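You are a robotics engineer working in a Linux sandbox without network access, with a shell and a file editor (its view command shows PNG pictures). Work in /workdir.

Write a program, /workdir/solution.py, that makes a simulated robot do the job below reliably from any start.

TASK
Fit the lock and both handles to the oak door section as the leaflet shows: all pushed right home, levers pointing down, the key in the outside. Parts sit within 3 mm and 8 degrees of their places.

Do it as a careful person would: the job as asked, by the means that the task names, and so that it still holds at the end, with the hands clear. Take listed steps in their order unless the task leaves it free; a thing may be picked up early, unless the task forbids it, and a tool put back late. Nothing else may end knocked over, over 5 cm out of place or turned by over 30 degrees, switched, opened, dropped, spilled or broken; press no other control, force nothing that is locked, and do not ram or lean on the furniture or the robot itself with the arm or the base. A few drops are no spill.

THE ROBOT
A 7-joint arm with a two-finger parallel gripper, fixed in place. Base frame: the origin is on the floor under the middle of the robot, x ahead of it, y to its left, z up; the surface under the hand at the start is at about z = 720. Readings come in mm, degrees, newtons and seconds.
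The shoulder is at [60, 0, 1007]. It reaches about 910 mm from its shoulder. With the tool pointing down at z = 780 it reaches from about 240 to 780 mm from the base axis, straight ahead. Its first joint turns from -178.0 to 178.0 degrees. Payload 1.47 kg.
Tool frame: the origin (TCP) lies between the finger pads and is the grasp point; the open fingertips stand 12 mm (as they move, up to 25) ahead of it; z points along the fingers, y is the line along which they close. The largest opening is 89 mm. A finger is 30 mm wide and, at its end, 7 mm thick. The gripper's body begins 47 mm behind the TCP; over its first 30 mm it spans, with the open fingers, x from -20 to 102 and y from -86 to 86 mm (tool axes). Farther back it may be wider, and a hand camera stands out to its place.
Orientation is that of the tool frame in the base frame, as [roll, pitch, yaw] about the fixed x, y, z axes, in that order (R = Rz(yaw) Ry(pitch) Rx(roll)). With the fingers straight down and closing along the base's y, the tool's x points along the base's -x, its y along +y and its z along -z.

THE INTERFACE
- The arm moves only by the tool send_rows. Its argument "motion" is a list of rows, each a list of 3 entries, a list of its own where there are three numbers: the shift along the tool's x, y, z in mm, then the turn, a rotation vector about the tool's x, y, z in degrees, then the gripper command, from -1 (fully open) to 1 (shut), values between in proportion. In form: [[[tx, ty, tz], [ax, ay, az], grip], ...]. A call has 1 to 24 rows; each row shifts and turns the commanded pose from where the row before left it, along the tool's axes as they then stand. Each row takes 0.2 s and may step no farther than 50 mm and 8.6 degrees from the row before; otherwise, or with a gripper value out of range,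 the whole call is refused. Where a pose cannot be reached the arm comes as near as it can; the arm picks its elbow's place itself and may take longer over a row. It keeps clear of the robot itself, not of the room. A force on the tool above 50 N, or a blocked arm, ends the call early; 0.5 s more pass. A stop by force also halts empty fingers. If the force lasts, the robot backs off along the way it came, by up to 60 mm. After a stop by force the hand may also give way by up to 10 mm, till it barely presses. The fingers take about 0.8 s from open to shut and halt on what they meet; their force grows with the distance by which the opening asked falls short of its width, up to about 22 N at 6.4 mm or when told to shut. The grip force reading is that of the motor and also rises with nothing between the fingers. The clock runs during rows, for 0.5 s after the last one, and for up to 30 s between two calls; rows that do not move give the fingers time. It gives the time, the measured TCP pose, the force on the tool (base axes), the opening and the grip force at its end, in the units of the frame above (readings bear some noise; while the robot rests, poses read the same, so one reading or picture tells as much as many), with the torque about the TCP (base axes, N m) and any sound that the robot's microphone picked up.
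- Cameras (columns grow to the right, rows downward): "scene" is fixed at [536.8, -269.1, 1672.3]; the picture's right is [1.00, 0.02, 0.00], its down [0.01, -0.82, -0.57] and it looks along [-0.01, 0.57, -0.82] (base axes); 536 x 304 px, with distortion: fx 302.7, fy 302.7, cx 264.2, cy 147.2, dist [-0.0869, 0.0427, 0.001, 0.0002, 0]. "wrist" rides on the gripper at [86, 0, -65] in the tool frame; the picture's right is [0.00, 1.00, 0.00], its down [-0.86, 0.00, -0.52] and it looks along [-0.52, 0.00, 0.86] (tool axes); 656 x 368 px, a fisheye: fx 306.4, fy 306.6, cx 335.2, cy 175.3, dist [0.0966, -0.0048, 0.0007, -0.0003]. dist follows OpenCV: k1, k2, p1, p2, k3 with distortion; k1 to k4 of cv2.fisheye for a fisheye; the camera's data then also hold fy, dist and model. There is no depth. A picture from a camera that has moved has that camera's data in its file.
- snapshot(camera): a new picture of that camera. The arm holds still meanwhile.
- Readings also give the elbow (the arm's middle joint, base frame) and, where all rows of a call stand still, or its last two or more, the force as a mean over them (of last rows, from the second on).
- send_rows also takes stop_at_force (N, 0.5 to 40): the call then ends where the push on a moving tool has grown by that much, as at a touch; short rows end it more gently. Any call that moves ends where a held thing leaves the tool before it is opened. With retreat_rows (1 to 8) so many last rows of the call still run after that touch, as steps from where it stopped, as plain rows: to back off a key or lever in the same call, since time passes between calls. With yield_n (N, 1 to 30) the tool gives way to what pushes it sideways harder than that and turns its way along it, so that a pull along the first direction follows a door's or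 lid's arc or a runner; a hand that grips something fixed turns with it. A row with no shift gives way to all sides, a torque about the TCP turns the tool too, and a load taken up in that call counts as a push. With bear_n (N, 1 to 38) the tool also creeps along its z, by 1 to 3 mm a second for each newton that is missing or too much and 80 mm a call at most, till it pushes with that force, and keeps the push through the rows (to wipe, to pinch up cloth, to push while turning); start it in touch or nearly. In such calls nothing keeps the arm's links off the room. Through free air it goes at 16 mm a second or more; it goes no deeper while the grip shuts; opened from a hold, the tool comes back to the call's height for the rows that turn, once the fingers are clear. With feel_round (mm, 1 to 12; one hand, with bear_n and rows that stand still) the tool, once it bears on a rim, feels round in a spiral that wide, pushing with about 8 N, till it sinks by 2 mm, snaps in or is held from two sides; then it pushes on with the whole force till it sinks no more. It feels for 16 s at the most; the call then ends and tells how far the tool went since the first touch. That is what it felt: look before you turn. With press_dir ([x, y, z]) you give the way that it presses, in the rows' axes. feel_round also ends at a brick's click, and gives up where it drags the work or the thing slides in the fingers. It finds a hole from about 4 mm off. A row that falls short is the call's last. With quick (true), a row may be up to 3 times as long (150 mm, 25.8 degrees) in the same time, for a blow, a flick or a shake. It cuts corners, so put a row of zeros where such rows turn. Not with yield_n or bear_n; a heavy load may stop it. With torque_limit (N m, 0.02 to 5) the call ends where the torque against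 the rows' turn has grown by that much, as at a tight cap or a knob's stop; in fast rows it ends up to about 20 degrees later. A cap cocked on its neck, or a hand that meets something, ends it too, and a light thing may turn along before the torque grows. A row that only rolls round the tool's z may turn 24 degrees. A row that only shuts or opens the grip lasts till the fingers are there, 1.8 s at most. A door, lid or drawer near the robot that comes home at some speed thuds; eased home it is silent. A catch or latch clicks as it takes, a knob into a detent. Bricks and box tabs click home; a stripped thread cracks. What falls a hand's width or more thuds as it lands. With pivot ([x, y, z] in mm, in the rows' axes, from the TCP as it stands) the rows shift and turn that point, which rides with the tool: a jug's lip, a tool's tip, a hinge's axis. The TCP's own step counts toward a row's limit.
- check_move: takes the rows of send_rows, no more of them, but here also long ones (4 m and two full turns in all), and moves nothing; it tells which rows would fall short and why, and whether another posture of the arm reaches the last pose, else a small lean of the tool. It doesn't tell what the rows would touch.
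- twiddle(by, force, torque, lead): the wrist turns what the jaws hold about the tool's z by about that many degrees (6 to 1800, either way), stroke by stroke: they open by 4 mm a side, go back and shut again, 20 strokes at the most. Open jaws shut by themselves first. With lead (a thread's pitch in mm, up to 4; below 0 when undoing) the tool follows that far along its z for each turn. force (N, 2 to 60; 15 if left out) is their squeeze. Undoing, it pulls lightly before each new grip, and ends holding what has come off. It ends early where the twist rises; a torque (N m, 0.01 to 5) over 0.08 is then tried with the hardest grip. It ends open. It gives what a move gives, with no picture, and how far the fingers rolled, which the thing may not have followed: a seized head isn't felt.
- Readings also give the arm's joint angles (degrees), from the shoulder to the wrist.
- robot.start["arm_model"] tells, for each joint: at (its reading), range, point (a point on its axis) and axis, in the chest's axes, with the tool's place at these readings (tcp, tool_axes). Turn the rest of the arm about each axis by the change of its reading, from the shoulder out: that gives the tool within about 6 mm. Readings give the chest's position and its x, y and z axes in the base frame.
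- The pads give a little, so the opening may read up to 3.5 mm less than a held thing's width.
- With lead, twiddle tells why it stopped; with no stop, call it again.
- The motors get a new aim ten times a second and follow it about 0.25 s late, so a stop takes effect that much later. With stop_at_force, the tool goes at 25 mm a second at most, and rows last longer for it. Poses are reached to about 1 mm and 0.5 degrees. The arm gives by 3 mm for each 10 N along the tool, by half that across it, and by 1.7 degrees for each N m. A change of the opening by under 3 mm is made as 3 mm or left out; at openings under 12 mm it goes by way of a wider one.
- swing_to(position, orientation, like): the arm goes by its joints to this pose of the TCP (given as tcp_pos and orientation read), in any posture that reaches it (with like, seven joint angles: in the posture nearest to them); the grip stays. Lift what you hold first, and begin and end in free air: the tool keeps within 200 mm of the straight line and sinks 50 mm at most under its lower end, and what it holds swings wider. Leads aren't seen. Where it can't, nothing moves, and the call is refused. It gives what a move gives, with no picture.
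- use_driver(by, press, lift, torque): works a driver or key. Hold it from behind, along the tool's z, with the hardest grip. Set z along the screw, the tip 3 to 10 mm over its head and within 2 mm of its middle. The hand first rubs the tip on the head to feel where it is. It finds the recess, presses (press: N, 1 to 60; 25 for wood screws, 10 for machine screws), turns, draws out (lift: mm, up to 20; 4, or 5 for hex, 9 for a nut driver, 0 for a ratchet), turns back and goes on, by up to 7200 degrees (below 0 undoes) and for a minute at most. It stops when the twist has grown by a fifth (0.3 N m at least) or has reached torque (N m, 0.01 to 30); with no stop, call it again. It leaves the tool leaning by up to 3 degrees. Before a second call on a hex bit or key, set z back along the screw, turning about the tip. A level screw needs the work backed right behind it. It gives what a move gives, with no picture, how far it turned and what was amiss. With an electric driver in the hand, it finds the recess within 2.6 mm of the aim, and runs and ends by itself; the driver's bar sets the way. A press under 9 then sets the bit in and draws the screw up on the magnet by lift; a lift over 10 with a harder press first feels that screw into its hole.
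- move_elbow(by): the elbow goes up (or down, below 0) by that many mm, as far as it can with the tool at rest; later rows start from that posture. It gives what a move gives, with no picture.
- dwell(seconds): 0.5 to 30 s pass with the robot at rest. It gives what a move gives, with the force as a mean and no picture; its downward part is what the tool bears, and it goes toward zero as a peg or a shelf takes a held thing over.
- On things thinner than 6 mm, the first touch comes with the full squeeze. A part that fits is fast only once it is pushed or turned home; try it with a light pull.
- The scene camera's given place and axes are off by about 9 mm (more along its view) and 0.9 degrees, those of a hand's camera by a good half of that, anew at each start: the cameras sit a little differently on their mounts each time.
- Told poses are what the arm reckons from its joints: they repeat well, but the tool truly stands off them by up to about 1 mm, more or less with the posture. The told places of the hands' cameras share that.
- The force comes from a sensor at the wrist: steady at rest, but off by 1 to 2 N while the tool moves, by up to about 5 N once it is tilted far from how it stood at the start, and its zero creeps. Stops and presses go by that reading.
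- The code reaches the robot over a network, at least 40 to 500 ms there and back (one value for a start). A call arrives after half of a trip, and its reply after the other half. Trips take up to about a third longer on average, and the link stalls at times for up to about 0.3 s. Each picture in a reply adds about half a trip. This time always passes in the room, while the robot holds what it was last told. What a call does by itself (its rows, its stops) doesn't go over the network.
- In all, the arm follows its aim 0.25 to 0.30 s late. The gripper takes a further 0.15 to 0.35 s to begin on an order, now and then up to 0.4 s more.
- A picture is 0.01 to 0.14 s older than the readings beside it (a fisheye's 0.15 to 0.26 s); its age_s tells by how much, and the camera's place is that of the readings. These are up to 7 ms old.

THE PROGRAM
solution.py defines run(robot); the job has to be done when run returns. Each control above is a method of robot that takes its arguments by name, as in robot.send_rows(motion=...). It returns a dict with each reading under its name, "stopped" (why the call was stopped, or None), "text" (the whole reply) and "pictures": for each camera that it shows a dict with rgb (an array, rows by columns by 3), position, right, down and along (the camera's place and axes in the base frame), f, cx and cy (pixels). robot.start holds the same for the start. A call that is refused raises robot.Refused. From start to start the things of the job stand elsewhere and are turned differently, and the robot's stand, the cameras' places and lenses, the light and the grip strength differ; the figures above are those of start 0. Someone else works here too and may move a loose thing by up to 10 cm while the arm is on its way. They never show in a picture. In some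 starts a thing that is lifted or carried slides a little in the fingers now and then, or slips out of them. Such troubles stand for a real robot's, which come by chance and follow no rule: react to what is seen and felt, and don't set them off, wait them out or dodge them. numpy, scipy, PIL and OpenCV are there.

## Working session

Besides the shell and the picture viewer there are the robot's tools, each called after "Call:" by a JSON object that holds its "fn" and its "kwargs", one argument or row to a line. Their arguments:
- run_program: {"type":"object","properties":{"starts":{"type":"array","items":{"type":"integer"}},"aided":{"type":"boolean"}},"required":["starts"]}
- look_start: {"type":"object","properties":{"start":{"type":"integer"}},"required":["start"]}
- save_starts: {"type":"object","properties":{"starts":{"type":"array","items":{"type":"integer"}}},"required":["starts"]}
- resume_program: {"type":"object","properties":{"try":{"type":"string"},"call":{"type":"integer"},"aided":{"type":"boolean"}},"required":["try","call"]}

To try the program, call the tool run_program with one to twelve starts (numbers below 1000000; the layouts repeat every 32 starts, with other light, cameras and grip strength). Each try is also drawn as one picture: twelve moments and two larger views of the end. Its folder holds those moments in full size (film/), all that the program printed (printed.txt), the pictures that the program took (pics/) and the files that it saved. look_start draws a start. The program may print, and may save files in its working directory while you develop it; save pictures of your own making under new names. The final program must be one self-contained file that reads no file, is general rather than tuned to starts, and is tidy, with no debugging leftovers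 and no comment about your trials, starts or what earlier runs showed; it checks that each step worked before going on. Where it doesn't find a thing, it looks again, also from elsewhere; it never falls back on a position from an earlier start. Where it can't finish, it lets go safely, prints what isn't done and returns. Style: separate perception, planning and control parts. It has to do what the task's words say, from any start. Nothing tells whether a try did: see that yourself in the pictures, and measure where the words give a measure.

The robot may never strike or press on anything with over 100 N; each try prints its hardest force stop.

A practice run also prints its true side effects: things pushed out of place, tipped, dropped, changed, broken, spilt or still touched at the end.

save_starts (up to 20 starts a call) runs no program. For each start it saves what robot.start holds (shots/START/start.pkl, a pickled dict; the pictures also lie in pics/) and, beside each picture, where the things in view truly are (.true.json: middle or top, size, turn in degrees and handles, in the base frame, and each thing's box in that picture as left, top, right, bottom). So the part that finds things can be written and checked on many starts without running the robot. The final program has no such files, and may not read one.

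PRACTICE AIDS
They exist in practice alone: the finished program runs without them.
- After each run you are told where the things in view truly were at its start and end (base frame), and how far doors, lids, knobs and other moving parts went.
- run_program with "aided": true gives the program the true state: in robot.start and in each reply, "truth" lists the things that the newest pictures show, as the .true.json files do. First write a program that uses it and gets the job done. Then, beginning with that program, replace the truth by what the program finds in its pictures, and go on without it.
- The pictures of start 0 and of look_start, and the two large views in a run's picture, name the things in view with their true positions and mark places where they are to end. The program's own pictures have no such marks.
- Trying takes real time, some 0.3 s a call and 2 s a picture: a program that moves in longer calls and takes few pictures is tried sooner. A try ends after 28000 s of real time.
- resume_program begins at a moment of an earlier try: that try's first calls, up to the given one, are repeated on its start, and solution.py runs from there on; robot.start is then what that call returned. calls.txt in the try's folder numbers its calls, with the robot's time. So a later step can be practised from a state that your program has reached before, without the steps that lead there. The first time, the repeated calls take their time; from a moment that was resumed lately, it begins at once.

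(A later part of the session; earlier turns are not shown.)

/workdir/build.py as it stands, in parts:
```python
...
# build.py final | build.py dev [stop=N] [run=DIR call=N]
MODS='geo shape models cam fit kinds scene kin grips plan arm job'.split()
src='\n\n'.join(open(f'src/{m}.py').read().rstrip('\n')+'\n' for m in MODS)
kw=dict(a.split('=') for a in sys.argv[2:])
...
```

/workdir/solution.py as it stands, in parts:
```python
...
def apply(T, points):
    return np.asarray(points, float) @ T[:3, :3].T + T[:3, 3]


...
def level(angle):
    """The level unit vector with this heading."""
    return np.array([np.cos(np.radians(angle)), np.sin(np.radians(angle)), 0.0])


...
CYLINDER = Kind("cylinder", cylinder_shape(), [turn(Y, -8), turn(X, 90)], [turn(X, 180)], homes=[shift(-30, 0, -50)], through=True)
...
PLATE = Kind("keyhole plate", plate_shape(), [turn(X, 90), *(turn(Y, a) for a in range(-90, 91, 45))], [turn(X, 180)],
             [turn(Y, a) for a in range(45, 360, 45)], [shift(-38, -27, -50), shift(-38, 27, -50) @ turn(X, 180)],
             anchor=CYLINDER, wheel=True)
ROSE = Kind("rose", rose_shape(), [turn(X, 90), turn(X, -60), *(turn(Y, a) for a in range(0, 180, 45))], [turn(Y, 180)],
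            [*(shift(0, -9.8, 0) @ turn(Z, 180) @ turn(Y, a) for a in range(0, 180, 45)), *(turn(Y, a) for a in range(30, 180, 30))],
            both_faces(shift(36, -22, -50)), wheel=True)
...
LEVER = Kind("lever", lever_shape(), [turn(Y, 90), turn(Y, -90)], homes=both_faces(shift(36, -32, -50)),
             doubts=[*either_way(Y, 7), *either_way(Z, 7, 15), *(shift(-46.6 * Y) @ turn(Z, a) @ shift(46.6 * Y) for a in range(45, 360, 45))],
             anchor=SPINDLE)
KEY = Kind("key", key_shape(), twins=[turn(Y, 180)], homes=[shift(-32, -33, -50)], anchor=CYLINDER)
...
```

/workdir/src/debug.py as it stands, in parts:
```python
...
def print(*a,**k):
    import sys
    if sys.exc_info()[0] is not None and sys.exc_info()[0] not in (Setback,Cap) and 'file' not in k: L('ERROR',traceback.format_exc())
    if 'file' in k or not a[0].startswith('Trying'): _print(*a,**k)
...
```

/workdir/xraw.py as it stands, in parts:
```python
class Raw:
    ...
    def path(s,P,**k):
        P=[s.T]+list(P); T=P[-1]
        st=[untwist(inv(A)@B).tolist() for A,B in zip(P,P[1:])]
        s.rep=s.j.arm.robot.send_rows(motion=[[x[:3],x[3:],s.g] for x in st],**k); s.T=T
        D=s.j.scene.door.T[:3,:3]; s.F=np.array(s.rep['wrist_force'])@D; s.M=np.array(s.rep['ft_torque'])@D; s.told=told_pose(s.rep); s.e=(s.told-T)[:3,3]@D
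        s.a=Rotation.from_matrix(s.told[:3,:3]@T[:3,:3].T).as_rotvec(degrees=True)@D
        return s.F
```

```bash
cd /workdir && cmp solution.py bak/solution_final_061.py && cmp solution.py runs/061_start231/solution.py && echo same && cat > t98.py <<'E'
import numpy as np
# true end positions as told: lock, door heading, then the other parts
R={220:((371,435),-45,dict(cyl=[(344,407)],rose=[(382,475),(411,446)],plate=[(324,427),(364,389)],lever=[(353,502),(440,417)],key=[(373,388)])),
221:((442,293),-45,dict(cyl=[(414,267)],rose=[(482,304),(453,333)],plate=[(434,247),(396,285)],lever=[(425,361),(510,276)],key=[(443,247)])),
222:((442,364),-45,dict(cyl=[(414,338)],rose=[(482,375),(453,404)],plate=[(395,357),(434,318)],lever=[(511,347),(425,432)],key=[(443,318)])),
223:((478,399),-45,dict(cyl=[(451,372)],rose=[(488,439),(517,410)],plate=[(431,393),(470,354)],lever=[(460,467),(546,382)],key=[(479,352)])),
224:((478,329),-45,dict(cyl=[(451,302)],rose=[(488,369),(517,340)],plate=[(470,283),(431,322)],lever=[(460,396),(546,312)],key=[(479,283)])),
225:((371,435),-45,dict(cyl=[(344,408)],rose=[(382,475)],plate=[(324,428)],lever=[(440,418),(354,502)])),
226:((300,506),-45,dict(cyl=[(274,479)],rose=[(312,545)],plate=[(254,498)],lever=[(282,573),(370,489)])),
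227:((470,-55),-90,dict(cyl=[(432,-56)],rose=[(506,-34),(506,-76)],plate=[(433,-27),(432,-82)],lever=[(506,5),(508,-116)],key=[(438,-90)])),
228:((442,435),-45,dict(cyl=[(414,408)],rose=[(453,475)],plate=[(395,428)],lever=[(424,502),(511,418)])),
229:((513,364),-45,dict(cyl=[(485,337)],rose=[(553,375),(524,404)],plate=[(467,356),(505,318)],lever=[(496,432),(581,346)],key=[(514,318)])),
230:((443,364),-45,dict(cyl=[(415,337)],rose=[(453,404),(482,375)],plate=[(435,318),(396,357)],lever=[(511,347),(425,432)],key=[(444,318)])),
231:((336,400),-45,dict(cyl=[(309,373)],rose=[(347,439),(376,410)],plate=[(328,353),(289,393)],lever=[(405,382),(318,467)],key=[(337,353)]))}
exec('\n'.join(open(f'src/{m}.py').read() for m in 'geo shape models cam fit kinds'.split()))
K=dict(cyl=CYLINDER,rose=ROSE,plate=PLATE,lever=LEVER,key=KEY)
for s,(c,a,parts) in R.items():
    x=level(a+90)[:2]; y=level(a+180)[:2]; out=[]
    for n,ps in parts.items():
        homes=[apply(h,K[n].shape.centre)[:2] for h in K[n].homes]
        for p in ps:
            d=np.subtract(p,c); l=np.array([d@x,d@y]); out.append(f'{n} {min(np.linalg.norm(l-h) for h in homes):.1f}')
    print(s,' '.join(out))
E
python3 t98.py
python3 - <<'E'
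import glob,os,cv2,numpy as np,json
rows=[]
for s in (225,226,228):
    fs=sorted(glob.glob(f'/workdir/runs/061_start{s}/pics/*_wrist.png'),key=lambda n:int(os.path.basename(n).split('_')[0]))[-4:-2]
    ims=[cv2.resize(cv2.imread(f)[20:300,120:560],None,fx=1.5,fy=1.5) for f in fs]
    for im,f in zip(ims,fs): cv2.putText(im,f'{s} {os.path.basename(f)}',(5,20),0,0.7,(0,255,255),2)
    rows.append(np.hstack(ims))
cv2.imwrite('/workdir/a.png',np.vstack(rows))
E
```

```text
same
220 cyl 1.0 rose 0.2 rose 0.2 plate 1.1 plate 0.8 lever 1.7 lever 0.4 key 0.9
221 cyl 1.4 rose 0.2 rose 0.2 plate 0.2 plate 0.2 lever 1.0 lever 1.0 key 0.5
222 cyl 1.4 rose 0.2 rose 0.2 plate 1.3 plate 0.2 lever 0.8 lever 1.0 key 0.5
223 cyl 0.0 rose 0.8 rose 1.1 plate 2.1 plate 1.0 lever 0.7 lever 1.0 key 0.6
224 cyl 0.0 rose 0.8 rose 1.1 plate 0.2 plate 1.3 lever 1.7 lever 1.0 key 0.5
225 cyl 0.0 rose 0.2 plate 1.3 lever 0.8 lever 1.9
226 cyl 1.0 rose 1.6 plate 0.2 lever 1.7 lever 1.5
227 cyl 1.0 rose 0.3 rose 0.3 plate 1.4 plate 0.0 lever 1.1 lever 2.0 key 1.3
228 cyl 1.0 rose 0.2 plate 1.3 lever 1.7 lever 0.8
229 cyl 1.0 rose 0.2 rose 0.2 plate 0.2 plate 0.2 lever 1.0 lever 0.7 key 0.5
230 cyl 1.0 rose 0.8 rose 1.1 plate 0.2 plate 1.3 lever 1.0 lever 0.7 key 0.5
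231 cyl 0.0 rose 1.1 rose 0.8 plate 1.1 plate 1.3 lever 0.4 lever 1.7 key 0.6
```

View /workdir/a.png

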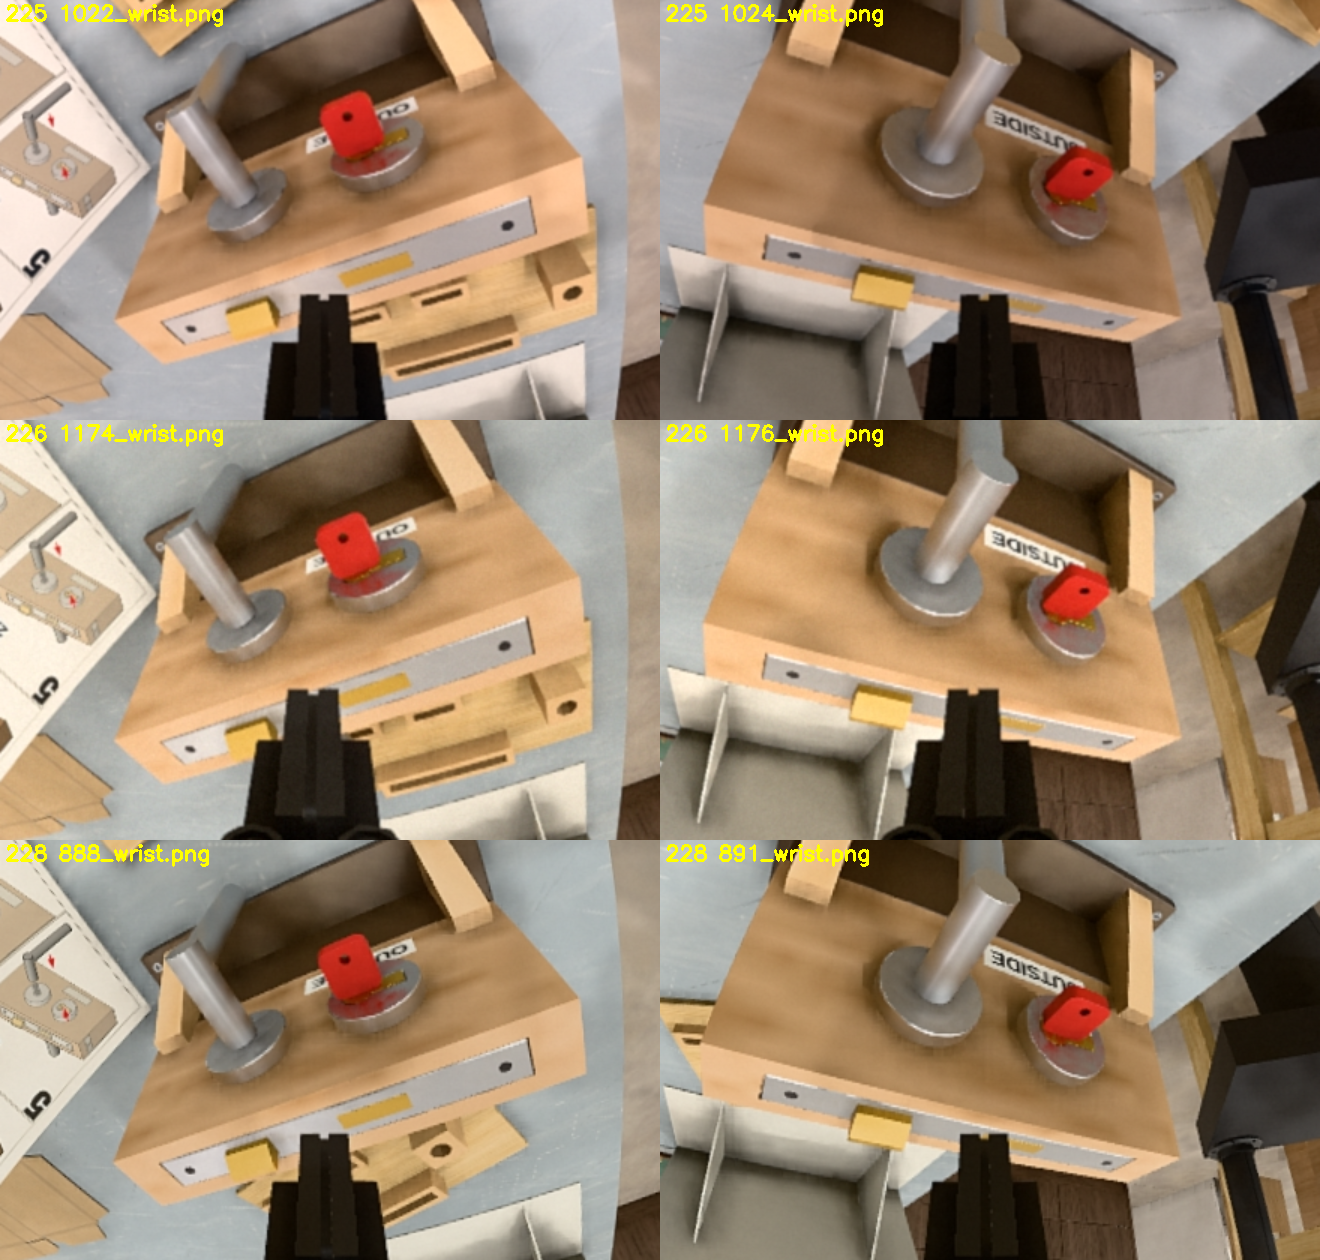

